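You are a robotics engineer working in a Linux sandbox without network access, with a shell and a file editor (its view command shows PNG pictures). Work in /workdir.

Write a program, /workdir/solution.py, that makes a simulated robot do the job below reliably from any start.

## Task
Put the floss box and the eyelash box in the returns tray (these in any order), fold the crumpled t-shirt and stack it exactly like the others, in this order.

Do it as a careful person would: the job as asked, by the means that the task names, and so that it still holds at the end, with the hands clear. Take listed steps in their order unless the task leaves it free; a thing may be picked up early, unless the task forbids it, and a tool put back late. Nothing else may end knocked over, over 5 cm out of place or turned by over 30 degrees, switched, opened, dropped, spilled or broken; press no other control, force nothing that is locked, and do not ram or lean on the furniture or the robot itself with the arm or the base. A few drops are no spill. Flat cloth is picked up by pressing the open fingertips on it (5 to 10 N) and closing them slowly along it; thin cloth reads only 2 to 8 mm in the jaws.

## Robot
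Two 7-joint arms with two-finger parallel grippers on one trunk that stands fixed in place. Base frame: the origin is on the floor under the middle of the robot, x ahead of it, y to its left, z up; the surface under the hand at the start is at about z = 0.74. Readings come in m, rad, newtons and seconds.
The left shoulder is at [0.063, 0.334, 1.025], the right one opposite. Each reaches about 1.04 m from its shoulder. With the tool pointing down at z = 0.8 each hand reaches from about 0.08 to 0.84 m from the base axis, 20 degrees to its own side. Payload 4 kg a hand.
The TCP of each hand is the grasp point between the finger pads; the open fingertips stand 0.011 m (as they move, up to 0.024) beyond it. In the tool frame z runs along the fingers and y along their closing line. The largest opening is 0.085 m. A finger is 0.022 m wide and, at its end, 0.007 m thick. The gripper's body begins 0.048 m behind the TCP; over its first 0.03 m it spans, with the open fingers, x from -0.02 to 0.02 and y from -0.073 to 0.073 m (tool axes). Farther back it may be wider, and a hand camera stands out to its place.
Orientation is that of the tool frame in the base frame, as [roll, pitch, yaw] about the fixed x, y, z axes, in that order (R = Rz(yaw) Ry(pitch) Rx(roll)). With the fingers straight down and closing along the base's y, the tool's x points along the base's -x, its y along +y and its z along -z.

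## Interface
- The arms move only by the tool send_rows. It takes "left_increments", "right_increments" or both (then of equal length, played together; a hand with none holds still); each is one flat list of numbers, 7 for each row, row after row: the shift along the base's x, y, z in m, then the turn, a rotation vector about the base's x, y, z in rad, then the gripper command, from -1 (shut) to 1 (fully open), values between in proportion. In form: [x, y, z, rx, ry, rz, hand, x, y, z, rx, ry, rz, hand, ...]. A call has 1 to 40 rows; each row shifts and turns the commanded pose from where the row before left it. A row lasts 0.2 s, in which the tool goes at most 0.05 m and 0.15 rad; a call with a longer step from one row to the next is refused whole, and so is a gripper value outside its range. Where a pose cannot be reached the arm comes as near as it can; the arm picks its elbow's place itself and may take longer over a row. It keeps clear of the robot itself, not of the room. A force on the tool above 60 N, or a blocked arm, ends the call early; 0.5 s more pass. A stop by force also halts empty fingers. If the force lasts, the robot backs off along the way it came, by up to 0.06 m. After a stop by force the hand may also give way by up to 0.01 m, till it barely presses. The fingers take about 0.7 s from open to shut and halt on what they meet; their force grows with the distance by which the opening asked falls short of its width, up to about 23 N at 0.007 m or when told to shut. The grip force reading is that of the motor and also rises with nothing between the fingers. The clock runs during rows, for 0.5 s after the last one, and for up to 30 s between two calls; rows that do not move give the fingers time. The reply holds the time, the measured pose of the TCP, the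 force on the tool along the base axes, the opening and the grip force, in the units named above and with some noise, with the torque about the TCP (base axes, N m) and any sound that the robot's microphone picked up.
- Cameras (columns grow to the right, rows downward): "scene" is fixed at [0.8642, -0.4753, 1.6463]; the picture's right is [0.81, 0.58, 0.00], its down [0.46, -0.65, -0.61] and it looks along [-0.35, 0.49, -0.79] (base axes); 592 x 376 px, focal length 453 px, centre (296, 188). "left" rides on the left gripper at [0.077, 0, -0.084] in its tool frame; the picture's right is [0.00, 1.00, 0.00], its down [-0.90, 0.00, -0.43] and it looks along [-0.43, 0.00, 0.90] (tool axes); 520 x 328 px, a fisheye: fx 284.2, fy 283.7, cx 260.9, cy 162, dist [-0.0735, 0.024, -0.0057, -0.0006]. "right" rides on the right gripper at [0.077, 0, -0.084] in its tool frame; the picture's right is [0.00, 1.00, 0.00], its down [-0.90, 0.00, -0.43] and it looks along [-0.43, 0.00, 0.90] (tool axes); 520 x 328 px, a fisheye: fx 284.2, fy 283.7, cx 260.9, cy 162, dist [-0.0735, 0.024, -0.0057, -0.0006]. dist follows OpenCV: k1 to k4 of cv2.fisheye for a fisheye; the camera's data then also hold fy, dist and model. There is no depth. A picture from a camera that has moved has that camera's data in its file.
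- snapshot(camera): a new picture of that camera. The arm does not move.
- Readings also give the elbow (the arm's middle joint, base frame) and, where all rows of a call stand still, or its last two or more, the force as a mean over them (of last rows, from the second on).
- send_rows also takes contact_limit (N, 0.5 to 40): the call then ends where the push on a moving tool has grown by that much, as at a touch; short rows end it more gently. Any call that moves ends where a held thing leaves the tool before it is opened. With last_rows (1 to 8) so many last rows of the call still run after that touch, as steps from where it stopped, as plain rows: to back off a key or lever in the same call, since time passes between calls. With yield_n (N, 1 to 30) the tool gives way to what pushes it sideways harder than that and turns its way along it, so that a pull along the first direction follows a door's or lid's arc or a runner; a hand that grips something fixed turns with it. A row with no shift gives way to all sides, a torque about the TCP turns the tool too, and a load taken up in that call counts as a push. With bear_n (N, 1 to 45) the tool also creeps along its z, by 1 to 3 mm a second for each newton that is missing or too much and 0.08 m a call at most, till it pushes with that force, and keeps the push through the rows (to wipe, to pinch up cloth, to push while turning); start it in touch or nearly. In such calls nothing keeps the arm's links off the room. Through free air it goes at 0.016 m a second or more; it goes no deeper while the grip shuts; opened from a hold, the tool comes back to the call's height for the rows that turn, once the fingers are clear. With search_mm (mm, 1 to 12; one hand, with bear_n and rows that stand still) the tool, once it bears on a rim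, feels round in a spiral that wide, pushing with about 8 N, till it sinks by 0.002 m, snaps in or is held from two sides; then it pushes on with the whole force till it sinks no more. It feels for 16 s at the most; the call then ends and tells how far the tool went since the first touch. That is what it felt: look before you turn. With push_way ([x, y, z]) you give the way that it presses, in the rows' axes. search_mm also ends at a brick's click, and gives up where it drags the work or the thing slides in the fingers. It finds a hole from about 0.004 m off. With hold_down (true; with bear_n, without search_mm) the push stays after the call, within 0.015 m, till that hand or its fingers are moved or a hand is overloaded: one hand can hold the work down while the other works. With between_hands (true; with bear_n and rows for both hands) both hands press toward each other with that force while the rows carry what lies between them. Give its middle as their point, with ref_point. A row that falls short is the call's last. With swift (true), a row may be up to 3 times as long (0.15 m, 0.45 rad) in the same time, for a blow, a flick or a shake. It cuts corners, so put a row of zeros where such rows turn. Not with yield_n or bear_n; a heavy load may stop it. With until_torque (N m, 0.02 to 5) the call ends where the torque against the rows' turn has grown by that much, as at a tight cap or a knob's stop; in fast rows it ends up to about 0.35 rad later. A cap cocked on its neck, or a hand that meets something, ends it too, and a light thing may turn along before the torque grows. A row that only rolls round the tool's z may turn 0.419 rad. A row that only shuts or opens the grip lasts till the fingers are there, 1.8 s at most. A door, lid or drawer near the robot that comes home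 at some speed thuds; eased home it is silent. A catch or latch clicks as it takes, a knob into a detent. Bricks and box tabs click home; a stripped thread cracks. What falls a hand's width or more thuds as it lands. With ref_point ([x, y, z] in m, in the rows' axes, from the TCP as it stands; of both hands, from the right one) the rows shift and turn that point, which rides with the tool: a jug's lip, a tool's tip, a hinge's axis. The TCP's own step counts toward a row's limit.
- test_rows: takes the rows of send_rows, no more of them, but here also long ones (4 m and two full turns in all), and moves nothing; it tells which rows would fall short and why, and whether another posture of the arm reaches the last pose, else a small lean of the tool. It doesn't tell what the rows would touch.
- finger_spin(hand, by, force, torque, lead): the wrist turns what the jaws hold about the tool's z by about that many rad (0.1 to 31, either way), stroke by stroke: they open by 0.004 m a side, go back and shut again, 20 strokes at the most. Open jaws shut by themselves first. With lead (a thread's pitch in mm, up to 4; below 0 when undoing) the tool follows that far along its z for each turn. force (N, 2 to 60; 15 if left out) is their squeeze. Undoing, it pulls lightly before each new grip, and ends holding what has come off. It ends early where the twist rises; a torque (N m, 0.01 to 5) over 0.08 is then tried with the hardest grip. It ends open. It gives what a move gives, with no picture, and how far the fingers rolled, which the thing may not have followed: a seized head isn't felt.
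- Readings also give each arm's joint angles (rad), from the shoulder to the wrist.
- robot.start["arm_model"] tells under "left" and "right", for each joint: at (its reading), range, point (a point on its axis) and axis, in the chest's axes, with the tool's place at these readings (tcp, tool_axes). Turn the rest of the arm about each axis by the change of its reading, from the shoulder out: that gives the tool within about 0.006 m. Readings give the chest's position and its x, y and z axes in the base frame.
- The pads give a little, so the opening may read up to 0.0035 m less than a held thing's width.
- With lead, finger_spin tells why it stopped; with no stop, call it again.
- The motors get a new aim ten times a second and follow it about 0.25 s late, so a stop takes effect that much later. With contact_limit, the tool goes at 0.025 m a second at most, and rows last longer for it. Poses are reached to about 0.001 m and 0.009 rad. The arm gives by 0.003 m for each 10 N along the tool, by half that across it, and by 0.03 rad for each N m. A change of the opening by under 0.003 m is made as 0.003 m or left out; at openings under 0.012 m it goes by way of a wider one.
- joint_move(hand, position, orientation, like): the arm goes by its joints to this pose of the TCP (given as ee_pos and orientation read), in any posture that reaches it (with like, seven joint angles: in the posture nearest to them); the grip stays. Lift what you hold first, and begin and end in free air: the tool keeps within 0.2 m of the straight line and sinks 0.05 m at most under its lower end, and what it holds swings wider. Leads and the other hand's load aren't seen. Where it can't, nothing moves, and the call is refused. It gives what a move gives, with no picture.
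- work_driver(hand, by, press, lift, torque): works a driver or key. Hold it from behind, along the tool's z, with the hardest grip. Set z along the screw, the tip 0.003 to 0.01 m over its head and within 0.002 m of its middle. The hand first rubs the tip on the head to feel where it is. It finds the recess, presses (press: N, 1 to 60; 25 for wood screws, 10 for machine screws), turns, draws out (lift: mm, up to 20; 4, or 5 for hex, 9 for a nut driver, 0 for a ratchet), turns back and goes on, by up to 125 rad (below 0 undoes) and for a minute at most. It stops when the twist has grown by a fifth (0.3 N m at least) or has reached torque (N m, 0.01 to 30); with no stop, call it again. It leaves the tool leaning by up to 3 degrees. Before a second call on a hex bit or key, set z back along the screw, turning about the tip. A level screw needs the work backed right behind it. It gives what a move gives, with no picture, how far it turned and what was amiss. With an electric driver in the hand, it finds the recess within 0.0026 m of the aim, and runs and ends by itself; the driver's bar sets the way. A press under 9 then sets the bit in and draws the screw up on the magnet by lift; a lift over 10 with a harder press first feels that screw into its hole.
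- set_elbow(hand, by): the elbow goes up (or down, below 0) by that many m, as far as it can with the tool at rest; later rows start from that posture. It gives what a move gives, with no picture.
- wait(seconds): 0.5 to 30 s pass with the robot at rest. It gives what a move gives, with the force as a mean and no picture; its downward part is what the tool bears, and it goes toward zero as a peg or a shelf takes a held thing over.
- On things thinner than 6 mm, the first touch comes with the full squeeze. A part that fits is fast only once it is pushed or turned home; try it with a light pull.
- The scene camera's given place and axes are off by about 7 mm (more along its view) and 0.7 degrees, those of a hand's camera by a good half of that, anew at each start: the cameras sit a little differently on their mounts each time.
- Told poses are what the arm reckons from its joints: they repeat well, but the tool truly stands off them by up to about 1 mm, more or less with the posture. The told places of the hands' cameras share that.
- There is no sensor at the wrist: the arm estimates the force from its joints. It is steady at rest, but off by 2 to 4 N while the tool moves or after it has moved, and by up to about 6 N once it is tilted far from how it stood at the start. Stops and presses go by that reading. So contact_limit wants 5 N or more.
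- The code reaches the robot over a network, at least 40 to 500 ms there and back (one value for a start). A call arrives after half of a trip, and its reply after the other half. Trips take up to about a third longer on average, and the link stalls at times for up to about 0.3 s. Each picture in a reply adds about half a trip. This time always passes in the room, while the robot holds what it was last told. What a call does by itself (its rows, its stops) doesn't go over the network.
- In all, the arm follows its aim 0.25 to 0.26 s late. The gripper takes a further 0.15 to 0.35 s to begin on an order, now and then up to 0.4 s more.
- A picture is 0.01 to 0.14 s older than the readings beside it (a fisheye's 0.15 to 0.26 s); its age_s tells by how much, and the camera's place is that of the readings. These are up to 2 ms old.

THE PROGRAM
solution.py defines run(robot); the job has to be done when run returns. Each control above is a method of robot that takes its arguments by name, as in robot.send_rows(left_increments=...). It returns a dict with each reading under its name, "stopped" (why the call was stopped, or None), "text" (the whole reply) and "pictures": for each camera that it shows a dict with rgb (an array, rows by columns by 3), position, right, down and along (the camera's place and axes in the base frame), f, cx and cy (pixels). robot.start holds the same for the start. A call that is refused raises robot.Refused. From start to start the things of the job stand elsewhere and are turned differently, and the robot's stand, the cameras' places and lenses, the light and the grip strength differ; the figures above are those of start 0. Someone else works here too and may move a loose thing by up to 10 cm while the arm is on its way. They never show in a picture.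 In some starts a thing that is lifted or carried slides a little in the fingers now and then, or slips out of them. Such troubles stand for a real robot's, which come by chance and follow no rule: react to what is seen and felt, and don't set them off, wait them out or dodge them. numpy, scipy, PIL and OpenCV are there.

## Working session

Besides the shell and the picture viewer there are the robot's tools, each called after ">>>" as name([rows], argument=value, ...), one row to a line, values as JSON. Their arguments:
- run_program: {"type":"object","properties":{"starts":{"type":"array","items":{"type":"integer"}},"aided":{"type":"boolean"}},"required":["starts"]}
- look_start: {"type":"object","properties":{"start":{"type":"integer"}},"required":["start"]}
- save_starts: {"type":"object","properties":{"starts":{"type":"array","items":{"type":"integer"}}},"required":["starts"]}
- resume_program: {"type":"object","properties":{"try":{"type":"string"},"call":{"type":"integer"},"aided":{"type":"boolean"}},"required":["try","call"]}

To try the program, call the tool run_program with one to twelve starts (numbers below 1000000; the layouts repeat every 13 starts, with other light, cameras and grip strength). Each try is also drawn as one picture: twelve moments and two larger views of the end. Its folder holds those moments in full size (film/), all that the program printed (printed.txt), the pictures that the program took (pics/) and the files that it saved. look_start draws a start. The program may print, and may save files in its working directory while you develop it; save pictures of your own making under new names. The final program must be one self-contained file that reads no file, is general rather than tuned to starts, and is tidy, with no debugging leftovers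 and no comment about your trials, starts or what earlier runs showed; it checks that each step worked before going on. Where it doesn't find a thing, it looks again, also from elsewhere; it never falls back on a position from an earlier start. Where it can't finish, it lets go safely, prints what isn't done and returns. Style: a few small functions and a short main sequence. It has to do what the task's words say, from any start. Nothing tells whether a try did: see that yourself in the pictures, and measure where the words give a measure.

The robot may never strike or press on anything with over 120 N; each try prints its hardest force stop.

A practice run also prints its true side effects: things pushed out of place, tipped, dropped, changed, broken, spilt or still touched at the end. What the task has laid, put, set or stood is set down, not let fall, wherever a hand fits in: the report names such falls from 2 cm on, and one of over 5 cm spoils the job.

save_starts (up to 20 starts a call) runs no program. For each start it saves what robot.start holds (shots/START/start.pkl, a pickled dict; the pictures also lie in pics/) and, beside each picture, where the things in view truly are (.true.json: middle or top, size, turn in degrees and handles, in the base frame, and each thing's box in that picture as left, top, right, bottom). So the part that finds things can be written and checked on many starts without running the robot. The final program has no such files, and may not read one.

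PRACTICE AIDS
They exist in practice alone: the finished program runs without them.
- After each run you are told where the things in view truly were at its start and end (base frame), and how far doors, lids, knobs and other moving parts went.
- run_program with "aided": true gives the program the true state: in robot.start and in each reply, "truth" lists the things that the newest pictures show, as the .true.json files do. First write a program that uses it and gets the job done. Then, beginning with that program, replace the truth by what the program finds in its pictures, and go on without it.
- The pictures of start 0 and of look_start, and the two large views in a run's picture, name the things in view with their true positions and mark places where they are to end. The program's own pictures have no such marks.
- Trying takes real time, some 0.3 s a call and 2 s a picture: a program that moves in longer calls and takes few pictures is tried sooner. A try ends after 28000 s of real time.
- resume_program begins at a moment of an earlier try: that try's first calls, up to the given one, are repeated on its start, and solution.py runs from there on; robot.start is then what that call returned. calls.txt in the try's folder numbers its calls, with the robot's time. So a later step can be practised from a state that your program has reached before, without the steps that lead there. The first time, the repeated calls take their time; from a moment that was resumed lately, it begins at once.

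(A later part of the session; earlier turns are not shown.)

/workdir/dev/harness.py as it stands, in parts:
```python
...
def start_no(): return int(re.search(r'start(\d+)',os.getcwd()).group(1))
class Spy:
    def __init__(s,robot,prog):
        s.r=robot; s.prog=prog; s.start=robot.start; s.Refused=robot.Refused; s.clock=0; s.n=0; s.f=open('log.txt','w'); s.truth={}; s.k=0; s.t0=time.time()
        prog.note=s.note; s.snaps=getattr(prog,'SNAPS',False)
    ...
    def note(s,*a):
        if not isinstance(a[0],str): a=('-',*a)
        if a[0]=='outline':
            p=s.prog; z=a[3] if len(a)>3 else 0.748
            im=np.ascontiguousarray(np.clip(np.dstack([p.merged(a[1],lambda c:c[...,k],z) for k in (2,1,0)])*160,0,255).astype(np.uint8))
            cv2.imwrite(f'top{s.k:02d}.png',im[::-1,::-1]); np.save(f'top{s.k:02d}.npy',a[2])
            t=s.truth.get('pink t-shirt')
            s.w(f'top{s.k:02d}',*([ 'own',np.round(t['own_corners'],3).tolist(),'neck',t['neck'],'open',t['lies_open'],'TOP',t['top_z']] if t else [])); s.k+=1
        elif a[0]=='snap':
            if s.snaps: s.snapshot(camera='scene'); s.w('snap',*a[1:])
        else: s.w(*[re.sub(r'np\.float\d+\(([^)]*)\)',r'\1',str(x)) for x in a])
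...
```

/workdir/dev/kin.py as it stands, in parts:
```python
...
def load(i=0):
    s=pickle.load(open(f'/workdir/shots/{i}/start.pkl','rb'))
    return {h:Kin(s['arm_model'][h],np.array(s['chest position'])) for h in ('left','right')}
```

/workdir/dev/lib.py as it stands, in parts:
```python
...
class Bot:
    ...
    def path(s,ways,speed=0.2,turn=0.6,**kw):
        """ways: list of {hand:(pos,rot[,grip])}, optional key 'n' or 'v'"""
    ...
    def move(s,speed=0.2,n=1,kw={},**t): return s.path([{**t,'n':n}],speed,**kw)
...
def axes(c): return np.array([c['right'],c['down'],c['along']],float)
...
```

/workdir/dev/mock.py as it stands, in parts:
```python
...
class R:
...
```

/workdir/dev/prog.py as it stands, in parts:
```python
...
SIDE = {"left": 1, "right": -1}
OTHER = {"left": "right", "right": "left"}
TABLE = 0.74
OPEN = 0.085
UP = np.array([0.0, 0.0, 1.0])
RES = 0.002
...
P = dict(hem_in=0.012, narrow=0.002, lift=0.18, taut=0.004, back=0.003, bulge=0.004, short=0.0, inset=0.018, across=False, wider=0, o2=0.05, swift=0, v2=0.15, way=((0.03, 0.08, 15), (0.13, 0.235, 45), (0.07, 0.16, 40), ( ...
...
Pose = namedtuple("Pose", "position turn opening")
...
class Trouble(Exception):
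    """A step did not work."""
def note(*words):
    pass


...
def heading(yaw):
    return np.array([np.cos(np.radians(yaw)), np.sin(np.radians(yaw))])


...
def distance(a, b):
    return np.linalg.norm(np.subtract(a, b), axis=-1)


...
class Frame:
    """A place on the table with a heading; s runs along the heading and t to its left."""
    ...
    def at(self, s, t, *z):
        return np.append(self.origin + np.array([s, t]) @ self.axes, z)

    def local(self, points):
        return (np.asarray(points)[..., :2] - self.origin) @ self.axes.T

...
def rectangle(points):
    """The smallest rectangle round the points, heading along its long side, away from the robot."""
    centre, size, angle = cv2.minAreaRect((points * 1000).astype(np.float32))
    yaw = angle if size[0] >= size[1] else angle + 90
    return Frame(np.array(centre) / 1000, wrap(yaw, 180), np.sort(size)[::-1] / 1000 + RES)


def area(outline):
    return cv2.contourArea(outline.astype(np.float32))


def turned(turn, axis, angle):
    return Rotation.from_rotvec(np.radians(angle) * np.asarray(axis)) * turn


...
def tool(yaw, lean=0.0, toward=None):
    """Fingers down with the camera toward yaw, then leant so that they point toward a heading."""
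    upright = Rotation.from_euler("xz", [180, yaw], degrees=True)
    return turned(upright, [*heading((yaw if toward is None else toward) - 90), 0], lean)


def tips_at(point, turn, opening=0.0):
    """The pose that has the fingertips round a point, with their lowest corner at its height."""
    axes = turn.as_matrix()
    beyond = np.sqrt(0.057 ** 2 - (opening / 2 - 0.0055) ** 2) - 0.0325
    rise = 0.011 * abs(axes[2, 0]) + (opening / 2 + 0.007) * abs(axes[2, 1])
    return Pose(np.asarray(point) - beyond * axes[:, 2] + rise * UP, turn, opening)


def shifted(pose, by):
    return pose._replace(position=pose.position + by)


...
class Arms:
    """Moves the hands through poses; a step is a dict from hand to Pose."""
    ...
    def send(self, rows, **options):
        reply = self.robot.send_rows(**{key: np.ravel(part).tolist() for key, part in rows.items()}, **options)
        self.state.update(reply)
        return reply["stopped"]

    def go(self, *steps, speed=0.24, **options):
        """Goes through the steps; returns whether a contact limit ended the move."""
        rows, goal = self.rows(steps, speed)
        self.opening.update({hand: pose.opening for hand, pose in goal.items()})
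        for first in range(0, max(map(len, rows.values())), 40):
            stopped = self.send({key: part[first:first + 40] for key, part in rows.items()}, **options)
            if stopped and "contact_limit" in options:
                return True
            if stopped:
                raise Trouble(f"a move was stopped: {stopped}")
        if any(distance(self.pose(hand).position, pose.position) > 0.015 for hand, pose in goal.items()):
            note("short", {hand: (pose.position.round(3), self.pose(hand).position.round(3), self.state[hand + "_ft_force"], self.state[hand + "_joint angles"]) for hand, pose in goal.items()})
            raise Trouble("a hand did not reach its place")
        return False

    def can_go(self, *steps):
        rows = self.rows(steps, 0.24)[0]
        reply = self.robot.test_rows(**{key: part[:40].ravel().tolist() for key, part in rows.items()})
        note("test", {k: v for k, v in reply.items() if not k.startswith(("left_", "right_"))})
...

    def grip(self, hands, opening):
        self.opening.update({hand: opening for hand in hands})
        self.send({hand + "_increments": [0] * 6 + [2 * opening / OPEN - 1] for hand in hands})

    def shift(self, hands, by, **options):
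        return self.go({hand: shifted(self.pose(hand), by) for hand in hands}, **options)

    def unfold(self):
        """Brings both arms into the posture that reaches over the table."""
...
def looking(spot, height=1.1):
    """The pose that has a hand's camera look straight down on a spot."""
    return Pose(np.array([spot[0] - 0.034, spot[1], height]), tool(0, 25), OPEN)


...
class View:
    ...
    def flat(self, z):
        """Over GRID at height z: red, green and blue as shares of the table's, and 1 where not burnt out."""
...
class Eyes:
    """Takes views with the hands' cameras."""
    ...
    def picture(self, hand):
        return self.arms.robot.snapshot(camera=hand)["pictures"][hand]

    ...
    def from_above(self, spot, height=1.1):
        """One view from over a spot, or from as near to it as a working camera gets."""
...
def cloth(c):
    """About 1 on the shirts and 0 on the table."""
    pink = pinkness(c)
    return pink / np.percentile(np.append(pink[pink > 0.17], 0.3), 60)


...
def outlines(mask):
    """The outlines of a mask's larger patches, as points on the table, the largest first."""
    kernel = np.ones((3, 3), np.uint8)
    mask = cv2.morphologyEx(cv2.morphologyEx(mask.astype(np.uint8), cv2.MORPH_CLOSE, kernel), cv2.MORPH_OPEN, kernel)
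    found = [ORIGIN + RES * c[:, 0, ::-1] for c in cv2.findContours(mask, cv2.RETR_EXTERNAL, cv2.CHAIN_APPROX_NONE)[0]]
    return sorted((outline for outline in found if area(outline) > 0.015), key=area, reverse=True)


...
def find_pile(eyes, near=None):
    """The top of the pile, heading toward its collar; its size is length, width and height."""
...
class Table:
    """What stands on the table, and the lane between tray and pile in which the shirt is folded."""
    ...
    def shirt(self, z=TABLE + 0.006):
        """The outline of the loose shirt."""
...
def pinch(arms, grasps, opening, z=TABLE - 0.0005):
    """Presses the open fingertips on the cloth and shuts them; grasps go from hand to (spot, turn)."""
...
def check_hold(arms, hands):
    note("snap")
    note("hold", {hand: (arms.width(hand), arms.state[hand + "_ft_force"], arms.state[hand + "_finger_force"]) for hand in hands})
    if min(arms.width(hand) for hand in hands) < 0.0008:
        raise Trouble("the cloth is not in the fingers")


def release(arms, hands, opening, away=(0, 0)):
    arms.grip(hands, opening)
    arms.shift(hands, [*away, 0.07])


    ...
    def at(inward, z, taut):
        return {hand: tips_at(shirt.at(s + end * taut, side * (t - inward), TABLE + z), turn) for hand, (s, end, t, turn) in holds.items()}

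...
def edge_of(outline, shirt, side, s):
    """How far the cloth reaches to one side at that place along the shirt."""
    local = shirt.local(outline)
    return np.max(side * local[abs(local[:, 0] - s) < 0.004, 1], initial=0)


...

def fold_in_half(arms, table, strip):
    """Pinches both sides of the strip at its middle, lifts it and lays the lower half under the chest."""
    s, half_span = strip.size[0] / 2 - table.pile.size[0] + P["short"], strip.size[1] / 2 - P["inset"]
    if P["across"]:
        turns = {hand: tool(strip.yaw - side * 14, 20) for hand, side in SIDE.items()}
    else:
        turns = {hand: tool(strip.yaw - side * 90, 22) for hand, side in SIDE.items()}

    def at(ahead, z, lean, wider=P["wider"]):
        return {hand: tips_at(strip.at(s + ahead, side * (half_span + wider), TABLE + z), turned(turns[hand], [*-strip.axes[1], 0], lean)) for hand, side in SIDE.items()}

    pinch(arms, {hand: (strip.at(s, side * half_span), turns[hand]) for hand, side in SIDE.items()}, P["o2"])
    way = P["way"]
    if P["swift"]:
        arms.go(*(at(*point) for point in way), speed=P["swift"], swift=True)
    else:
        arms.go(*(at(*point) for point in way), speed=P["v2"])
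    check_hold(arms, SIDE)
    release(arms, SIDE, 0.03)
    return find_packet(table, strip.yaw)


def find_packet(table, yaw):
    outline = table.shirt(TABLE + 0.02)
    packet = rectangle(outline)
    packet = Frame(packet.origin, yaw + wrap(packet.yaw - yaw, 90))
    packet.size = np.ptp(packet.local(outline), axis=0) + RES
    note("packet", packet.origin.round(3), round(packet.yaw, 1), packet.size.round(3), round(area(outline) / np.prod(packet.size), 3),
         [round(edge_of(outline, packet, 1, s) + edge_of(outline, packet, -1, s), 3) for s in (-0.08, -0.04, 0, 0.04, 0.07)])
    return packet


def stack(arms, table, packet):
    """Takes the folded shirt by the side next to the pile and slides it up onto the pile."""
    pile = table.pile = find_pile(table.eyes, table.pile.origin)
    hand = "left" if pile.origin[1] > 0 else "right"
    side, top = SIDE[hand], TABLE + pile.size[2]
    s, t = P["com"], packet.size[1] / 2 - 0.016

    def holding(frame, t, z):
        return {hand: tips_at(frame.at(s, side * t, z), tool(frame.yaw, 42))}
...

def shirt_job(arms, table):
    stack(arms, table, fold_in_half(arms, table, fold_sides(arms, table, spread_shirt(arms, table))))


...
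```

```bash
cd /workdir; python3 dev/cmp.py 030 031 032
```

```text
== 030_start9
[0 0s] variant 0 {'inset': 0.045, 'lean': 35}
[5 205s] hold {'left': (0.0059), 'right': (0.0073)}
[9 211s] hold {'left': (0.0056), 'right': (0.0059)}
[14 217s] top00 own [[0.806, 0.172, 0.748], [0.795, 0.047, 0.744], [0.758, 0.097, 0.745], [0.767, 0.091, 0.752]] neck [0.815, 0.083, 0.742] open 0.3 TOP 0.779
[14 217s] packet [0.71  0.095] -2.2 [0.226 0.225] 0.809 [0.18, 0.19, 0.202, 0.218, 0.218]
[20 226s] hold {'right': (0.0056)}
[22 229s] hold {'right': (0.0053)}
[25 238s] hold {'right': (0.0053)}
[29 245s] top01 own [[0.911, -0.19, 0.814], [0.91, -0.234, 0.827], [0.869, -0.235, 0.833], [0.888, -0.235, 0.845]] neck [0.93, -0.216, 0.828] open 0.28 TOP 0.854
[29 245s] stacked [-0.108 -0.103] [0.114 0.101]
[30 248s] short {'right': (array([ 0.736, -0.16 ,  0.851]), array([ 0.75 , -0.209,  1.032]), [0.8, -1.2, 2.6], [1.049, 1.496, 2.119, 1.468, 1.632, -1.168, -3.061])}
[30 248s] inspect a hand did not reach its place
== 031_start9
[0 0s] variant 1 {'inset': 0.035, 'lean': 28, 'o2': 0.07, 'over': 0.06}
[5 204s] hold {'left': (0.0076), 'right': (0.0073)}
[9 210s] hold {'left': (0.0069), 'right': (0.0063)}
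[14 215s] top00 own [[0.789, 0.142, 0.742], [0.747, 0.037, 0.745], [0.74, 0.088, 0.745], [0.749, 0.084, 0.757]] neck [0.8, 0.086, 0.742] open 0.29 TOP 0.782
[14 215s] packet [0.7   0.096] -4.6 [0.219 0.223] 0.81 [0.183, 0.187, 0.203, 0.217, 0.215]
[20 224s] hold {'right': (0.0056)}
[22 227s] hold {'right': (0.0053)}
[25 236s] hold {'right': (0.0053)}
[29 242s] top01 own [[0.902, -0.189, 0.819], [0.931, -0.231, 0.829], [0.887, -0.226, 0.831], [0.887, -0.25, 0.837]] neck [0.93, -0.214, 0.838] open 0.27 TOP 0.851
[29 242s] stacked [-0.109 -0.106] [0.111 0.101]
[30 245s] short {'right': (array([ 0.736, -0.16 ,  0.851]), array([ 0.751, -0.209,  1.032]), [-0.1, -1.1, 1.4], [1.065, 1.45, 2.053, 1.459, 1.691, -1.114, -3.07])}
[30 245s] inspect a hand did not reach its place
== 032_start9
[0 0s] variant 2 {'inset': 0.055, 'lean': 40, 'o2': 0.06, 'over': 0.03, 'o3': 0.07, 'back': 0.025}
[5 202s] hold {'left': (0.0073), 'right': (0.0069)}
[9 208s] hold {'left': (0.0063), 'right': (0.0063)}
[14 214s] top00 own [[0.793, 0.134, 0.748], [0.781, 0.051, 0.751], [0.753, 0.103, 0.75], [0.743, 0.079, 0.755]] neck [0.813, 0.098, 0.742] open 0.29 TOP 0.784
[14 214s] packet [0.708 0.096] 0.0 [0.226 0.206] 0.857 [0.182, 0.186, 0.194, 0.202, 0.202]
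[20 225s] hold {'right': (0.0083)}
[21 228s] short {'right': (array([0.719, 0.096, 1.001]), array([0.713, 0.095, 0.987]), [0.0, -0.6, 0.6], [0.932, 0.833, 0.295, 1.14, 0.623, 0.656, 0.377])}
    raise Trouble("a hand did not reach its place")
prog.Trouble: a hand did not reach its place[ WARN:0@0.076] global loadsave.cpp:275 findDecoder imread_('/workdir/runs/032_start9/side.png'): can't open/read file: check file path/integrity
```

View /workdir/tmp/z.png

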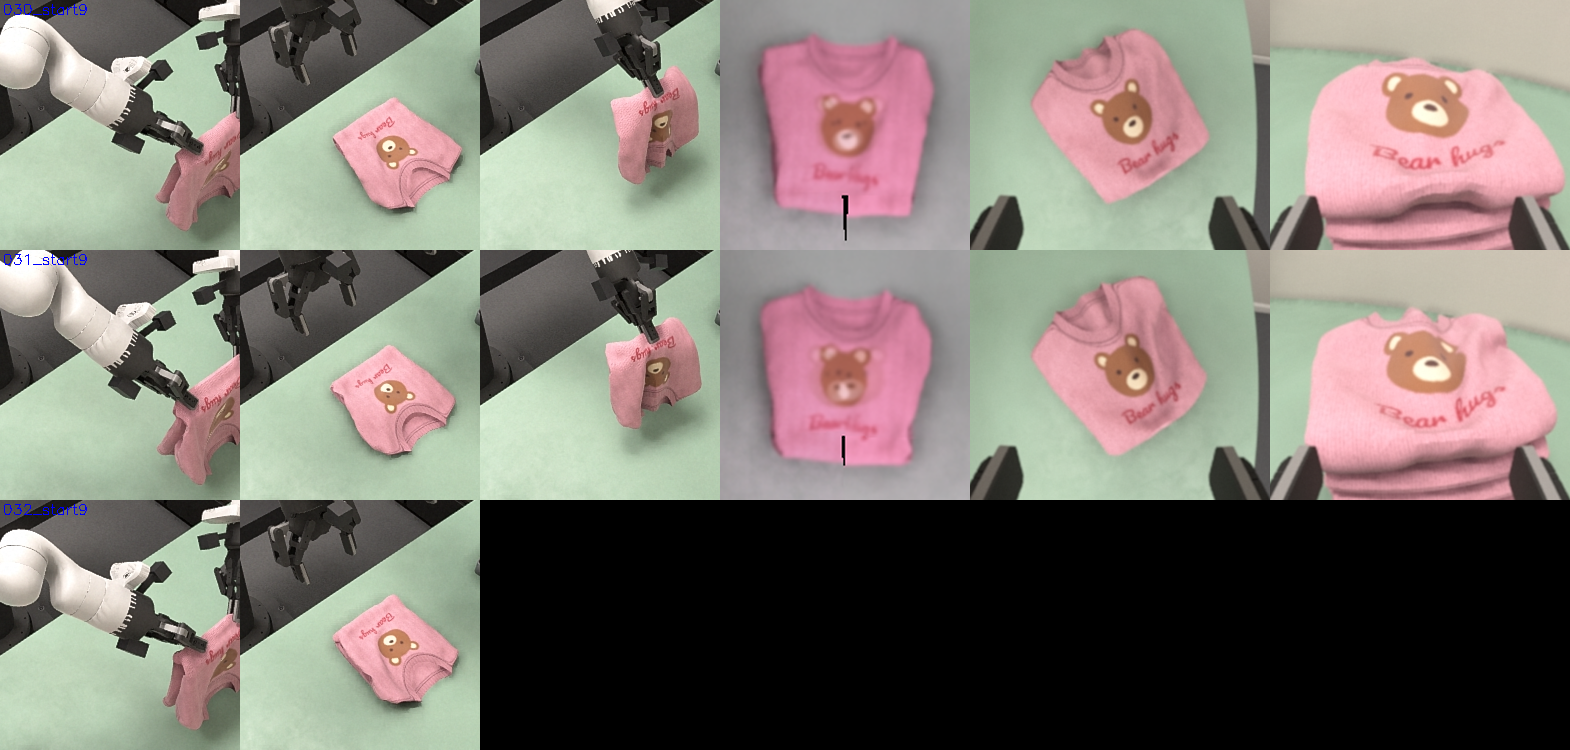

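```bash
cd /workdir; cp dev/prog.py dev/prog_v2.py; python3 - <<'E'
import re
s=open('dev/prog.py').read()
a=s.index('def fold_in_half'); b=s.index('def shirt_job')
s=s[:a]+'''def fold_in_half(arms, table, strip):
    """Pinches the strip and its folded sides at half length, lifts it and lays the lower half under the chest."""
    crease = Frame(strip.at(strip.size[0] / 2 - table.pile.size[0] + P["short"], 0), strip.yaw)
    place = Frame((table.edge + 0.085, crease.origin[1]), 0)

    def holding(frame, s, z, roll):
        return {hand: tips_at(frame.at(s, side * P["t2"], TABLE + z), rolled(tool(frame.yaw - side * 90, P["lean2"]), frame, roll))
                for hand, side in SIDE.items()}

    pinch(arms, {hand: (crease.at(0, side * P["t2"]), tool(crease.yaw - side * 90, P["lean2"])) for hand, side in SIDE.items()}, P["o2"])
    arms.go(holding(crease, 0.02, 0.08, 15), holding(place, 0.22, 0.235, 45), speed=0.15)
    check_hold(arms, SIDE)
    arms.go(holding(place, 0.16, 0.16, 40), holding(place, 0, 0.015, 25), speed=0.15)
    release(arms, SIDE, 0.03)
    return packet_of(table.shirt(TABLE + 0.02), place.yaw)


def rolled(turn, frame, angle):
    """The tool rolled so that its fingers point further along the frame."""
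    return turned(turn, [*-frame.axes[1], 0], angle)


def packet_of(outline, yaw):
    """The frame in the middle of a folded shirt that heads roughly toward yaw."""
    rough = Frame(rectangle(outline).origin, yaw)
    along = np.linspace(-0.08, 0.06, 8)
    left, right = (np.array([edge_of(outline, rough, side, s) for s in along]) for side in SIDE.values())
    slope, offset = np.polyfit(along, (left - right) / 2, 1)
    packet = Frame(rough.at(0, offset), yaw + np.degrees(slope))
    s, t = packet.local(outline).T
    near, far = np.median(s[(s < 0) & (abs(t) < 0.05)]), s.max()
    packet = Frame(packet.at((near + far) / 2, 0), packet.yaw, np.array([far - near, np.ptp(t)]) + RES)
    note("packet", packet.origin.round(3), round(packet.yaw, 1), packet.size.round(3), round(area(outline) / np.prod(packet.size), 3), (left + right).round(3))
    return packet


def stack(arms, table, packet):
    """Lifts the folded shirt by the middle of its fold and lays it on the pile, collar first."""
    pile = table.pile = find_pile(table.eyes, table.pile.origin)
    hand = "left" if pile.origin[1] > 0 else "right"
    side, top = SIDE[hand], TABLE + pile.size[2]
    s, over, roll = P["back3"] - packet.size[0] / 2, P["over"], P["roll"]

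    def holding(frame, s, z, roll):
        return {hand: tips_at(frame.at(s, 0, z), rolled(tool(frame.yaw - side * 90), frame, roll))}

    arms.go({hand: holding(packet, s, 0.88, 25)[hand]._replace(opening=P["o3"]), OTHER[hand]: looking((0.654, packet.origin[1] - side * 0.35))})
    pinch(arms, {hand: (packet.at(s, 0), tool(packet.yaw - side * 90))}, P["o3"])
    arms.go(holding(packet, s + 0.03, 0.84, 30), holding(packet, 0.05, 0.98, 50), speed=0.15)
    check_hold(arms, [hand])
    arms.go(holding(packet, 0.07, top + 0.26, 60), holding(pile, 0.11 + over, top + 0.26, roll[0]), speed=0.15)
    arms.go(holding(pile, 0.11 + over, top + 0.21 - over / 2, roll[0]), holding(pile, 0.02 + over / 2, top + 0.12 - over / 2, roll[1]),
            holding(pile, s + 0.005, top + 0.012, roll[2]), speed=0.12)
    check_hold(arms, [hand])
    loose = {hand: shifted(arms.pose(hand), 0.008 * UP)._replace(opening=0.03)}
    arms.go(loose, loose, speed=0.02)
    arms.shift([hand], [*-0.04 * pile.axes[0], 0.07])
    inspect(arms, table)
    if P["pat"]:
        for s in (-0.09, -0.04, 0.01, 0.06):
            down = tips_at(pile.at(s, 0, top + P["pat"]), tool(pile.yaw, 55), 0.06)
            arms.go({hand: shifted(down, 0.06 * UP)}, {hand: down}, {hand: down}, {hand: shifted(down, 0.06 * UP)}, speed=0.15)
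        inspect(arms, table)


def inspect(arms, table):
    pile = table.pile
    top = TABLE + pile.size[2]
    view = table.eyes.from_above(pile.origin)
    outline = outlines(cloth(view.flat(top + 0.02)) > 0.55)[0]
    note("outline", [view], outline, top + 0.02)
    note("stacked", pile.local(outline).min(0).round(3), pile.local(outline).max(0).round(3))
    pose = {"right": Pose(np.array([*(pile.origin - 0.17 * heading(5)), top + 0.06]), tool(5, 75), OPEN)}
    arms.go(pose, pose)
    note("side", view.picture["rgb"], table.eyes.picture("right")["rgb"])
    arms.shift(["right"], 0.1 * UP)


'''+s[b:]
s=re.sub(r'P = dict\(.*\n','P = dict(hem_in=0.012, narrow=0.002, lift=0.18, taut=0.004, back=0.003, bulge=0.004, short=0.0, t2=0.04, lean2=40, o2=0.06, back3=0.016, o3=0.05, over=0.0, roll=(70, 55, 35), pat=0)\n',s)
old=s[s.index('    def go(self'):s.index('    def grip(self')]
new='''    def go(self, *steps, speed=0.24, **options):
        """Goes through the steps; returns whether a contact limit ended the move."""
        for _ in range(2):
            rows, goal = self.rows(steps, speed)
            self.opening.update({hand: pose.opening for hand, pose in goal.items()})
            for first in range(0, max(map(len, rows.values())), 40):
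                stopped = self.send({key: part[first:first + 40] for key, part in rows.items()}, **options)
                if stopped and "contact_limit" in options:
                    return True
                if stopped:
                    raise Trouble(f"a move was stopped: {stopped}")
            if all(distance(self.pose(hand).position, pose.position) < 0.012 for hand, pose in goal.items()):
                return False
            note("short", {hand: (pose.position.round(3), self.pose(hand).position.round(3), self.state[hand + "_joint angles"]) for hand, pose in goal.items()})
            steps = (goal, goal)
        raise Trouble("a hand did not reach its place")

'''
s=s.replace(old,new)
open('dev/prog.py','w').write(s)
h=open('dev/harness.py').read()
h=h.replace("        elif a[0]=='snap':","""        elif a[0]=='side':
            s.sides=getattr(s,'sides',[])+[i[20:270,135:385,::-1] for i in a[1:]]; cv2.imwrite('side.png',np.hstack(s.sides))
        elif a[0]=='snap':""")
open('dev/harness.py','w').write(h)
E
cat dev/mock.py | head -40
cat > solution.py <<'E'
import sys; sys.path.insert(0,'/workdir/dev')
import prog, harness
prog.SNAPS=True
k=harness.start_no()%13
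V=[dict(),dict(bulge=0.009,t2=0.035),dict(over=0.04),dict(bulge=0.009,t2=0.035,over=0.04),dict(o3=0.07,back3=0.025),dict(roll=(58,45,25))]
prog.P.update(V[k%6]); prog.P['pat']=0.012
def run(robot):
    harness.go(robot,prog)
E
python3 -c "
import sys; sys.path.insert(0,'dev'); import prog"
```

```text
"""offline smoke test: perfect arms, a flat world painted from a saved picture"""
import sys,glob,os,pickle; sys.path.insert(0,'/workdir/dev')
import numpy as np,cv2,prog,harness
from lib import loadpic
from scipy.spatial.transform import Rotation as Rot
run=sys.argv[1]
pics={h:[loadpic(f) for f in sorted(glob.glob(f'/workdir/runs/{run}/pics/*_{h}.png'))] for h in prog.SIDE}
class R:
    class Refused(Exception): pass
    def __init__(s):
        s.s={}; s.w={}
        for h,g in prog.SIDE.items(): s.s[h]=(np.array([.5,g*.3,1.]),prog.tool(180)); s.w[h]=.085
        s.start={**s.rep(),'pictures':{h:pics[h][0] for h in pics}}
    def rep(s):
        r={'stopped':None,'text':'clock','clock':0}
        for h,(p,q) in s.s.items(): r.update({h+'_ee_pos':p.tolist(),h+'_orientation':q.as_euler('xyz').tolist(),h+'_grip_width':max(s.w[h],0.047),h+'_ft_force':[0,0,0],h+'_finger_force':0})
        return r
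    def joint_move(s,hand,position,orientation,like): s.s[hand]=(np.array(position),Rot.from_euler('xyz',orientation)); return s.rep()
    def test_rows(s,**k): return s.rep()
    def wait(s,**k): return s.rep()
    def send_rows(s,**k):
        for h in s.s:
            rows=np.reshape(k.get(h+'_increments',[]),(-1,7)); assert len(rows)<=40
            for r in rows:
                assert np.linalg.norm(r[:3])<=.05 and np.linalg.norm(r[3:6])<=.15 and abs(r[6])<=1
                s.s[h]=(s.s[h][0]+r[:3],Rot.from_rotvec(r[3:6])*s.s[h][1]); s.w[h]=(r[6]+1)*.0425
        return s.rep()
    def snapshot(s,camera): return {**s.rep(),'pictures':{camera:min(pics[camera][1:],key=lambda c:np.linalg.norm(c['position']-s.s[camera][0]-[.034,0,.11]))}}
os.chdir('/workdir/tmp'); r=R()
def entry(robot):
    arms=prog.Arms(robot); arms.unfold(); t=prog.Table(prog.Eyes(arms))
    def tryit(f,*a):
        try: return f(*a)
        except prog.Trouble as e: print(f.__name__,'trouble',e)
    for b in (prog.EYELASH,prog.FLOSS):
        pl=prog.first_sight(t.eyes,b); h=prog.pick_box(arms,t.eyes,b,pl); print(h); 
        if h: prog.set_box(arms,h,b,prog.hand_over_place(t),.74)
    print(prog.hand_over_place(t).origin)
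    o=t.shirt(); prog.hang_by_tips(arms,t,o); print(prog.far_end(o)[0].size)
    H=np.vstack([prog.HALF_SHIRT,(prog.HALF_SHIRT*[1,-1])[::-1]]); o=np.vstack([np.linspace(H[i-1],H[i],150) for i in range(len(H))])+[t.hem,t.middle]
```

```bash
cd /workdir; python3 - <<'E'
s=open('dev/mock.py').read()
s=s[:s.index("os.chdir")].replace("h+'_finger_force':0}","h+'_finger_force':0,h+'_joint angles':[0]*7}")+'''os.chdir('/workdir/tmp'); r=R()
def entry(robot):
    arms=prog.Arms(robot); arms.unfold(); t=prog.Table(prog.Eyes(arms))
    o=np.load('/workdir/runs/032_start9/top00.npy'); t.shirt=lambda z=0:o
    prog.P['pat']=0.012
    prog.stack(arms,t,prog.fold_in_half(arms,t,prog.Frame((0.712,0.095),-2.6,(0.442,0.188))))
harness.go(r,prog,entry)
'''
open('dev/mock.py','w').write(s)
E
python3 dev/mock.py 015_start9; cut -c1-200 tmp/log.txt | tail -22
```

```text
CRASH rkdir/dev/harness.py", line 18, in note
    s.sides=getattr(s,'sides',[])+[i[20:270,135:385,::-1] for i in a[1:]]; cv2.imwrite('side.png',np.hstack(s.sides))
            ~~~~~~~~~~~~~~~~~~~~~^~~~~~~~~~~~~~~~~~~~~~~~~~~~~~~~~~~~~~~~
TypeError: unsupported operand type(s) for +: 'function' and 'list'

[35 0s] hold {'right': (0.047, [0, 0, 0], 0)}
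[39 0s] top00
[39 0s] stacked [-0.106 -0.084] [0.101 0.086]
[41 0s] Traceback (most recent call last):
  File "/workdir/dev/harness.py", line 35, in go
    try: (entry or prog.run)(spy)
         ~~~~~~~~~~~~~~~~~~~^^^^^
  File "/workdir/dev/mock.py", line 34, in entry
    prog.stack(arms,t,prog.fold_in_half(arms,t,prog.Frame((0.712,0.095),-2.6,(0.442,0.188))))
    ~~~~~~~~~~^^^^^^^^^^^^^^^^^^^^^^^^^^^^^^^^^^^^^^^^^^^^^^^^^^^^^^^^^^^^^^^^^^^^^^^^^^^^^^^
  File "/workdir/dev/prog.py", line 740, in stack
    inspect(arms, table)
    ~~~~~~~^^^^^^^^^^^^^
  File "/workdir/dev/prog.py", line 757, in inspect
    note("side", view.picture["rgb"], table.eyes.picture("right")["rgb"])
    ~~~~^^^^^^^^^^^^^^^^^^^^^^^^^^^^^^^^^^^^^^^^^^^^^^^^^^^^^^^^^^^^^^^^^
  File "/workdir/dev/harness.py", line 18, in note
    s.sides=getattr(s,'sides',[])+[i[20:270,135:385,::-1] for i in a[1:]]; cv2.imwrite('side.png',np.hstack(s.sides))
            ~~~~~~~~~~~~~~~~~~~~~^~~~~~~~~~~~~~~~~~~~~~~~~~~~~~~~~~~~~~~~
TypeError: unsupported operand type(s) for +: 'function' and 'list'

[41 0s] end real 8 None
```

```bash
cd /workdir; sed -i "s/getattr(s,'sides',\[\])+/s.sides+/; s/s.truth={}; s.k=0;/s.truth={}; s.sides=[]; s.k=0;/" dev/harness.py; python3 dev/mock.py 015_start9; cut -c1-200 tmp/log.txt | grep -E "packet|stacked|end"
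```

```text
[24 0s] packet [0.71  0.098] 0.1 [0.222 0.206] 0.873 [0.182 0.182 0.186 0.188 0.194 0.196 0.202 0.204]
[39 0s] stacked [-0.106 -0.084] [0.101 0.086]
[48 0s] stacked [-0.106 -0.084] [0.101 0.086]
[51 0s] end real 8 None
```

>>> run_program(starts=[0,1,2,3,4,5,6,7,8,10,11,12], aided=true)

```text
start 0: the program ran to its end; ended at 269 s after 137 calls; force stops 0; side effects: none; picture: runs/033_start0/film.png
truly, at the start (base frame, m): floss box middle [0.592, 0.32, 0.752], turned 15.0 degrees; returns top [0.767, 0.358, 0.744], turned -89.0 degrees; eyelash box middle [0.583, -0.277, 0.75], turned -165.0 degrees; pink t-shirt middle [0.746, 0.118, 0.752], its own corners (two of the hem, then the upper outer ends) [[0.893, 0.18, 0.762], [0.693, 0.121, 0.771], [0.688, -0.119, 0.741], [0.626, 0.206, 0.753]], the middle of its top edge [0.801, 0.107, 0.742], 42% lying open; returns tray middle [0.767, 0.358, 0.76], turned -89.0 degrees; folded pink t-shirt middle [0.824, -0.273, 0.792], turned -111.0 degrees; folded pink t-shirt middle [0.821, -0.273, 0.771], turned -110.0 degrees; folded pink t-shirt middle [0.825, -0.278, 0.75], turned -112.0 degrees
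truly, at the end (base frame, m): floss box middle [0.807, 0.362, 0.756], turned 92.0 degrees; returns top [0.767, 0.358, 0.744], turned -89.0 degrees; eyelash box middle [0.73, 0.36, 0.754], turned -178.0 degrees; pink t-shirt middle [0.806, -0.261, 0.819], its own corners (two of the hem, then the upper outer ends) [[0.902, -0.255, 0.807], [0.867, -0.324, 0.808], [0.852, -0.274, 0.825], [0.862, -0.288, 0.832]], the middle of its top edge [0.897, -0.314, 0.807], 26% lying open; folded pink t-shirt middle [0.824, -0.273, 0.792], turned -111.0 degrees; folded pink t-shirt middle [0.821, -0.273, 0.771], turned -110.0 degrees; folded pink t-shirt middle [0.825, -0.278, 0.75], turned -112.0 degrees; returns tray middle [0.767, 0.358, 0.76], turned -89.0 degrees

start 1: the program ran to its end; ended at 290 s after 148 calls; force stops 0; side effects: none; picture: runs/033_start1/film.png
truly, at the start (base frame, m): floss box middle [0.56, 0.291, 0.752], turned -7.0 degrees; returns top [0.754, 0.329, 0.744], turned -75.0 degrees; eyelash box middle [0.607, -0.238, 0.75], turned 172.0 degrees; pink t-shirt middle [0.715, 0.03, 0.752], its own corners (two of the hem, then the upper outer ends) [[0.812, 0.156, 0.763], [0.667, 0.007, 0.771], [0.78, -0.206, 0.741], [0.568, 0.048, 0.753]], the middle of its top edge [0.769, 0.047, 0.742], 42% lying open; returns tray middle [0.754, 0.329, 0.76], turned -75.0 degrees
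truly, at the end (base frame, m): floss box middle [0.79, 0.339, 0.756], turned 106.0 degrees; returns top [0.754, 0.329, 0.744], turned -75.0 degrees; eyelash box middle [0.717, 0.321, 0.754], turned -164.0 degrees; pink t-shirt middle [0.808, -0.345, 0.817], its own corners (two of the hem, then the upper outer ends) [[0.928, -0.334, 0.818], [0.883, -0.369, 0.806], [0.854, -0.353, 0.829], [0.865, -0.375, 0.831]], the middle of its top edge [0.906, -0.375, 0.816], 27% lying open; folded pink t-shirt middle [0.821, -0.352, 0.792], turned -107.0 degrees; folded pink t-shirt middle [0.819, -0.355, 0.771], turned -106.0 degrees; folded pink t-shirt middle [0.823, -0.36, 0.75], turned -108.0 degrees; returns tray middle [0.754, 0.329, 0.76], turned -75.0 degrees

start 2: the program ran to its end; ended at 280 s after 148 calls; force stops 0; side effects: left lashes broken; picture: runs/033_start2/film.png
truly, at the start (base frame, m): floss box middle [0.573, 0.348, 0.752], turned 25.0 degrees; returns top [0.758, 0.358, 0.744], turned -56.0 degrees; eyelash box middle [0.572, -0.317, 0.75], turned -167.0 degrees; pink t-shirt middle [0.672, 0.094, 0.752], its own corners (two of the hem, then the upper outer ends) [[0.812, 0.171, 0.763], [0.619, 0.092, 0.771], [0.637, -0.148, 0.741], [0.544, 0.169, 0.753]], the middle of its top edge [0.728, 0.088, 0.742], 42% lying open; returns tray middle [0.758, 0.358, 0.76], turned -56.0 degrees; folded pink t-shirt middle [0.849, -0.242, 0.792], turned -80.0 degrees; folded pink t-shirt middle [0.849, -0.237, 0.771], turned -79.0 degrees; folded pink t-shirt middle [0.857, -0.242, 0.75], turned -81.0 degrees
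truly, at the end (base frame, m): floss box middle [0.792, 0.38, 0.756], turned 124.0 degrees; returns top [0.758, 0.358, 0.744], turned -56.0 degrees; eyelash box middle [0.727, 0.338, 0.754], turned -146.0 degrees; pink t-shirt middle [0.84, -0.25, 0.817], its own corners (two of the hem, then the upper outer ends) [[0.946, -0.191, 0.813], [0.922, -0.254, 0.808], [0.896, -0.245, 0.821], [0.904, -0.234, 0.826]], the middle of its top edge [0.943, -0.226, 0.806], 27% lying open; folded pink t-shirt middle [0.849, -0.242, 0.792], turned -80.0 degrees; folded pink t-shirt middle [0.849, -0.237, 0.771], turned -79.0 degrees; folded pink t-shirt middle [0.857, -0.242, 0.75], turned -81.0 degrees; returns tray middle [0.758, 0.358, 0.76], turned -56.0 degrees

start 3: the program ran to its end; ended at 152 s after 73 calls; force stops 0; side effects: none; picture: runs/033_start3/film.png
truly, at the start (base frame, m): floss box middle [0.562, 0.297, 0.752], turned -5.0 degrees; returns top [0.746, 0.31, 0.744], turned -76.0 degrees; eyelash box middle [0.604, -0.387, 0.75], turned -173.0 degrees; pink t-shirt middle [0.701, 0.046, 0.752], its own corners (two of the hem, then the upper outer ends) [[0.856, 0.083, 0.762], [0.649, 0.058, 0.771], [0.603, -0.178, 0.741], [0.597, 0.153, 0.753]], the middle of its top edge [0.753, 0.026, 0.742], 42% lying open; returns tray middle [0.746, 0.31, 0.76], turned -76.0 degrees
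truly, at the end (base frame, m): floss box middle [0.785, 0.32, 0.756], turned 104.0 degrees; returns top [0.746, 0.31, 0.744], turned -76.0 degrees; eyelash box middle [0.707, 0.299, 0.754], turned -166.0 degrees; pink t-shirt middle [0.83, 0.056, 0.751], its own corners (two of the hem, then the upper outer ends) [[0.701, 0.216, 0.757], [0.677, -0.068, 0.742], [0.825, -0.148, 0.775], [0.859, 0.283, 0.759]], the middle of its top edge [0.845, 0.043, 0.748], 58% lying open; folded pink t-shirt middle [0.872, -0.253, 0.792], turned -107.0 degrees; folded pink t-shirt middle [0.869, -0.257, 0.771], turned -106.0 degrees; folded pink t-shirt middle [0.873, -0.262, 0.75], turned -108.0 degrees; returns tray middle [0.746, 0.31, 0.76], turned -76.0 degrees
Not done: a hand did not reach its place
CRASH go({hand: shifted(self.pose(hand), by) for hand in hands}, **options)
           ~~~~~~~^^^^^^^^^^^^^^^^^^^^^^^^^^^^^^^^^^^^^^^^^^^^^^^^^^^^^^^^^^^^^^^^^^^
  File "/workdir/dev/prog.py", line 174, in go
    raise Trouble("a hand did not reach its place")
prog.Trouble: a hand did not reach its place

start 4: the program ran to its end; ended at 32 s after 17 calls; force stops 0; side effects: none; picture: runs/033_start4/film.png
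truly, at the start (base frame, m): floss box middle [0.588, 0.247, 0.752], turned -18.0 degrees; returns top [0.753, 0.304, 0.744], turned -64.0 degrees; eyelash box middle [0.616, -0.31, 0.75], turned 159.0 degrees; pink t-shirt middle [0.743, 0.032, 0.752], its own corners (two of the hem, then the upper outer ends) [[0.894, 0.083, 0.762], [0.69, 0.04, 0.771], [0.666, -0.2, 0.741], [0.63, 0.129, 0.753]], the middle of its top edge [0.797, 0.017, 0.742], 42% lying open; returns tray middle [0.753, 0.304, 0.76], turned -64.0 degrees
truly, at the end (base frame, m): floss box middle [0.588, 0.247, 0.752], turned -18.0 degrees; returns top [0.753, 0.304, 0.744], turned -64.0 degrees; eyelash box middle [0.616, -0.31, 0.75], turned 159.0 degrees; pink t-shirt middle [0.743, 0.032, 0.752], its own corners (two of the hem, then the upper outer ends) [[0.894, 0.083, 0.762], [0.69, 0.04, 0.771], [0.666, -0.2, 0.741], [0.63, 0.129, 0.753]], the middle of its top edge [0.797, 0.017, 0.742], 42% lying open; returns tray middle [0.753, 0.304, 0.76], turned -64.0 degrees
Not done: a hand did not reach its place

start 5: the program ran to its end; ended at 296 s after 137 calls; force stops 0; side effects: none; picture: runs/033_start5/film.png
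truly, at the start (base frame, m): floss box middle [0.583, 0.322, 0.752], turned -11.0 degrees; returns top [0.747, 0.352, 0.744], turned -57.0 degrees; eyelash box middle [0.573, -0.231, 0.75], turned -143.0 degrees; pink t-shirt middle [0.677, 0.02, 0.752], its own corners (two of the hem, then the upper outer ends) [[0.791, 0.131, 0.763], [0.626, 0.004, 0.771], [0.708, -0.222, 0.741], [0.533, 0.058, 0.753]], the middle of its top edge [0.732, 0.03, 0.742], 42% lying open; returns tray middle [0.747, 0.352, 0.76], turned -57.0 degrees
truly, at the end (base frame, m): floss box middle [0.784, 0.374, 0.756], turned 123.0 degrees; returns top [0.747, 0.352, 0.744], turned -57.0 degrees; eyelash box middle [0.717, 0.33, 0.754], turned -147.0 degrees; pink t-shirt middle [0.787, -0.346, 0.819], its own corners (two of the hem, then the upper outer ends) [[0.878, -0.324, 0.811], [0.86, -0.383, 0.814], [0.816, -0.368, 0.829], [0.846, -0.338, 0.833]], the middle of its top edge [0.895, -0.358, 0.819], 25% lying open; folded pink t-shirt middle [0.808, -0.348, 0.792], turned -87.0 degrees; folded pink t-shirt middle [0.809, -0.345, 0.771], turned -86.0 degrees; folded pink t-shirt middle [0.816, -0.352, 0.75], turned -89.0 degrees; returns tray middle [0.747, 0.352, 0.76], turned -57.0 degrees

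start 6: the program ran to its end; ended at 95 s after 44 calls; force stops 0; side effects: none; picture: runs/033_start6/film.png
truly, at the start (base frame, m): floss box middle [0.574, 0.383, 0.752], turned -17.0 degrees; returns top [0.742, 0.448, 0.744], turned -115.0 degrees; eyelash box middle [0.598, -0.225, 0.75], turned 175.0 degrees; pink t-shirt middle [0.707, 0.141, 0.752], its own corners (two of the hem, then the upper outer ends) [[0.858, 0.189, 0.762], [0.654, 0.148, 0.771], [0.628, -0.091, 0.741], [0.595, 0.238, 0.753]], the middle of its top edge [0.761, 0.125, 0.742], 42% lying open; returns tray middle [0.742, 0.448, 0.76], turned -115.0 degrees
truly, at the end (base frame, m): floss box middle [0.574, 0.383, 0.752], turned -17.0 degrees; returns top [0.742, 0.448, 0.744], turned -115.0 degrees; eyelash box middle [0.704, 0.464, 0.754], turned 155.0 degrees; pink t-shirt middle [0.707, 0.141, 0.752], its own corners (two of the hem, then the upper outer ends) [[0.858, 0.19, 0.763], [0.654, 0.148, 0.771], [0.628, -0.091, 0.741], [0.595, 0.238, 0.753]], the middle of its top edge [0.761, 0.125, 0.742], 42% lying open; returns tray middle [0.742, 0.448, 0.76], turned -115.0 degrees; folded pink t-shirt middle [0.801, -0.289, 0.792], turned -98.0 degrees; folded pink t-shirt middle [0.8, -0.294, 0.771], turned -97.0 degrees; folded pink t-shirt middle [0.805, -0.303, 0.75], turned -99.0 degrees
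Not done: a hand did not reach its place
CRASH go({hand: shifted(self.pose(hand), by) for hand in hands}, **options)
           ~~~~~~~^^^^^^^^^^^^^^^^^^^^^^^^^^^^^^^^^^^^^^^^^^^^^^^^^^^^^^^^^^^^^^^^^^^
  File "/workdir/dev/prog.py", line 174, in go
    raise Trouble("a hand did not reach its place")
prog.Trouble: a hand did not reach its place

start 7: the program ran to its end; ended at 333 s after 148 calls; force stops 0; side effects: none; picture: runs/033_start7/film.png
truly, at the start (base frame, m): floss box middle [0.569, 0.292, 0.752], turned -9.0 degrees; returns top [0.726, 0.322, 0.744], turned -91.0 degrees; eyelash box middle [0.625, -0.354, 0.75], turned -159.0 degrees; pink t-shirt middle [0.698, 0.085, 0.752], its own corners (two of the hem, then the upper outer ends) [[0.841, 0.155, 0.763], [0.645, 0.086, 0.771], [0.652, -0.155, 0.741], [0.574, 0.167, 0.753]], the middle of its top edge [0.754, 0.077, 0.742], 42% lying open; folded pink t-shirt middle [0.821, -0.31, 0.792], turned -88.0 degrees; folded pink t-shirt middle [0.822, -0.308, 0.771], turned -87.0 degrees; folded pink t-shirt middle [0.827, -0.315, 0.75], turned -90.0 degrees; returns tray middle [0.726, 0.322, 0.76], turned -91.0 degrees
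truly, at the end (base frame, m): floss box middle [0.763, 0.32, 0.756], turned 90.0 degrees; returns top [0.726, 0.322, 0.744], turned -91.0 degrees; eyelash box middle [0.685, 0.319, 0.754], turned -180.0 degrees; pink t-shirt middle [0.804, -0.313, 0.816], its own corners (two of the hem, then the upper outer ends) [[0.894, -0.297, 0.804], [0.883, -0.346, 0.817], [0.844, -0.327, 0.816], [0.862, -0.298, 0.826]], the middle of its top edge [0.904, -0.309, 0.808], 27% lying open; folded pink t-shirt middle [0.821, -0.31, 0.792], turned -88.0 degrees; folded pink t-shirt middle [0.822, -0.308, 0.771], turned -87.0 degrees; folded pink t-shirt middle [0.827, -0.315, 0.75], turned -90.0 degrees; returns tray middle [0.726, 0.322, 0.76], turned -91.0 degrees

start 8: the program ran to its end; ended at 279 s after 148 calls; force stops 0; side effects: none; picture: runs/033_start8/film.png
truly, at the start (base frame, m): floss box middle [0.552, 0.221, 0.752], turned -20.0 degrees; returns top [0.719, 0.387, 0.744], turned -89.0 degrees; eyelash box middle [0.6, -0.345, 0.75], turned -172.0 degrees; pink t-shirt middle [0.77, 0.035, 0.752], its own corners (two of the hem, then the upper outer ends) [[0.924, 0.075, 0.763], [0.717, 0.046, 0.771], [0.677, -0.191, 0.741], [0.664, 0.14, 0.753]], the middle of its top edge [0.822, 0.016, 0.742], 42% lying open; returns tray middle [0.719, 0.387, 0.76], turned -89.0 degrees
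truly, at the end (base frame, m): floss box middle [0.76, 0.388, 0.756], turned 90.0 degrees; returns top [0.719, 0.387, 0.744], turned -89.0 degrees; eyelash box middle [0.68, 0.384, 0.754], turned 180.0 degrees; pink t-shirt middle [0.843, -0.282, 0.817], its own corners (two of the hem, then the upper outer ends) [[0.918, -0.303, 0.828], [0.905, -0.334, 0.819], [0.887, -0.31, 0.824], [0.89, -0.309, 0.832]], the middle of its top edge [0.94, -0.324, 0.81], 27% lying open; folded pink t-shirt middle [0.865, -0.284, 0.792], turned -112.0 degrees; folded pink t-shirt middle [0.862, -0.283, 0.771], turned -111.0 degrees; folded pink t-shirt middle [0.866, -0.289, 0.75], turned -113.0 degrees; returns tray middle [0.719, 0.387, 0.76], turned -89.0 degrees

start 10: the program ran to its end; ended at 189 s after 92 calls; force stops 0; side effects: none; picture: runs/033_start10/film.png
truly, at the start (base frame, m): floss box middle [0.578, 0.235, 0.752], turned -15.0 degrees; returns top [0.739, 0.258, 0.744], turned -108.0 degrees; eyelash box middle [0.573, -0.362, 0.75], turned 164.0 degrees; pink t-shirt middle [0.743, -0.013, 0.752], its own corners (two of the hem, then the upper outer ends) [[0.876, 0.074, 0.763], [0.69, -0.019, 0.771], [0.726, -0.257, 0.741], [0.61, 0.053, 0.753]], the middle of its top edge [0.799, -0.015, 0.742], 42% lying open; returns tray middle [0.739, 0.258, 0.76], turned -108.0 degrees; folded pink t-shirt middle [0.76, -0.456, 0.792], turned -85.0 degrees; folded pink t-shirt middle [0.761, -0.452, 0.771], turned -84.0 degrees
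truly, at the end (base frame, m): floss box middle [0.778, 0.247, 0.756], turned 72.0 degrees; returns top [0.739, 0.258, 0.744], turned -108.0 degrees; eyelash box middle [0.701, 0.273, 0.754], turned 162.0 degrees; pink t-shirt middle [0.548, -0.077, 0.76], its own corners (two of the hem, then the upper outer ends) [[0.537, 0.003, 0.741], [0.523, -0.065, 0.776], [0.554, -0.216, 0.749], [0.552, -0.014, 0.763]], the middle of its top edge [0.548, -0.093, 0.741], 24% lying open; returns tray middle [0.739, 0.258, 0.76], turned -108.0 degrees; folded pink t-shirt middle [0.76, -0.456, 0.792], turned -85.0 degrees; folded pink t-shirt middle [0.761, -0.452, 0.771], turned -84.0 degrees; folded pink t-shirt middle [0.768, -0.459, 0.75], turned -87.0 degrees
Not done: the shirt does not lie flat

start 11: the program ran to its end; ended at 293 s after 148 calls; force stops 0; side effects: none; picture: runs/033_start11/film.png
truly, at the start (base frame, m): floss box middle [0.565, 0.236, 0.752], turned 15.0 degrees; returns top [0.745, 0.4, 0.744], turned -109.0 degrees; eyelash box middle [0.614, -0.287, 0.75], turned -179.0 degrees; pink t-shirt middle [0.701, 0.024, 0.752], its own corners (two of the hem, then the upper outer ends) [[0.836, 0.109, 0.762], [0.648, 0.019, 0.771], [0.68, -0.219, 0.741], [0.568, 0.092, 0.753]], the middle of its top edge [0.757, 0.022, 0.742], 42% lying open; folded pink t-shirt middle [0.807, -0.368, 0.792], turned -95.0 degrees; folded pink t-shirt middle [0.806, -0.371, 0.771], turned -93.0 degrees; returns tray middle [0.745, 0.4, 0.76], turned -109.0 degrees; folded pink t-shirt middle [0.811, -0.379, 0.75], turned -96.0 degrees
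truly, at the end (base frame, m): floss box middle [0.781, 0.39, 0.756], turned 71.0 degrees; returns top [0.745, 0.4, 0.744], turned -109.0 degrees; eyelash box middle [0.71, 0.417, 0.754], turned 161.0 degrees; pink t-shirt middle [0.782, -0.368, 0.819], its own corners (two of the hem, then the upper outer ends) [[0.883, -0.365, 0.812], [0.856, -0.405, 0.814], [0.852, -0.389, 0.825], [0.83, -0.364, 0.838]], the middle of its top edge [0.884, -0.391, 0.819], 26% lying open; folded pink t-shirt middle [0.807, -0.368, 0.792], turned -95.0 degrees; folded pink t-shirt middle [0.806, -0.371, 0.771], turned -93.0 degrees; folded pink t-shirt middle [0.811, -0.379, 0.75], turned -96.0 degrees; returns tray middle [0.745, 0.4, 0.76], turned -109.0 degrees

start 12: the program ran to its end; ended at 288 s after 148 calls; force stops 0; side effects: none; picture: runs/033_start12/film.png
truly, at the start (base frame, m): floss box middle [0.604, 0.231, 0.752], turned -15.0 degrees; returns top [0.728, 0.4, 0.744], turned -92.0 degrees; eyelash box middle [0.571, -0.399, 0.75], turned 153.0 degrees; pink t-shirt middle [0.658, 0.046, 0.752], its own corners (two of the hem, then the upper outer ends) [[0.799, 0.119, 0.763], [0.604, 0.045, 0.771], [0.617, -0.196, 0.741], [0.532, 0.124, 0.753]], the middle of its top edge [0.713, 0.039, 0.742], 42% lying open; returns tray middle [0.728, 0.4, 0.76], turned -92.0 degrees; folded pink t-shirt middle [0.829, -0.346, 0.792], turned -122.0 degrees; folded pink t-shirt middle [0.826, -0.341, 0.771], turned -121.0 degrees
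truly, at the end (base frame, m): floss box middle [0.769, 0.398, 0.756], turned 87.0 degrees; returns top [0.728, 0.4, 0.744], turned -92.0 degrees; eyelash box middle [0.69, 0.403, 0.754], turned 177.0 degrees; pink t-shirt middle [0.817, -0.33, 0.817], its own corners (two of the hem, then the upper outer ends) [[0.907, -0.355, 0.807], [0.885, -0.404, 0.806], [0.856, -0.349, 0.813], [0.862, -0.344, 0.823]], the middle of its top edge [0.898, -0.383, 0.808], 26% lying open; folded pink t-shirt middle [0.829, -0.346, 0.792], turned -122.0 degrees; folded pink t-shirt middle [0.826, -0.341, 0.771], turned -121.0 degrees; folded pink t-shirt middle [0.828, -0.349, 0.75], turned -123.0 degrees; returns tray middle [0.728, 0.4, 0.76], turned -92.0 degrees
```

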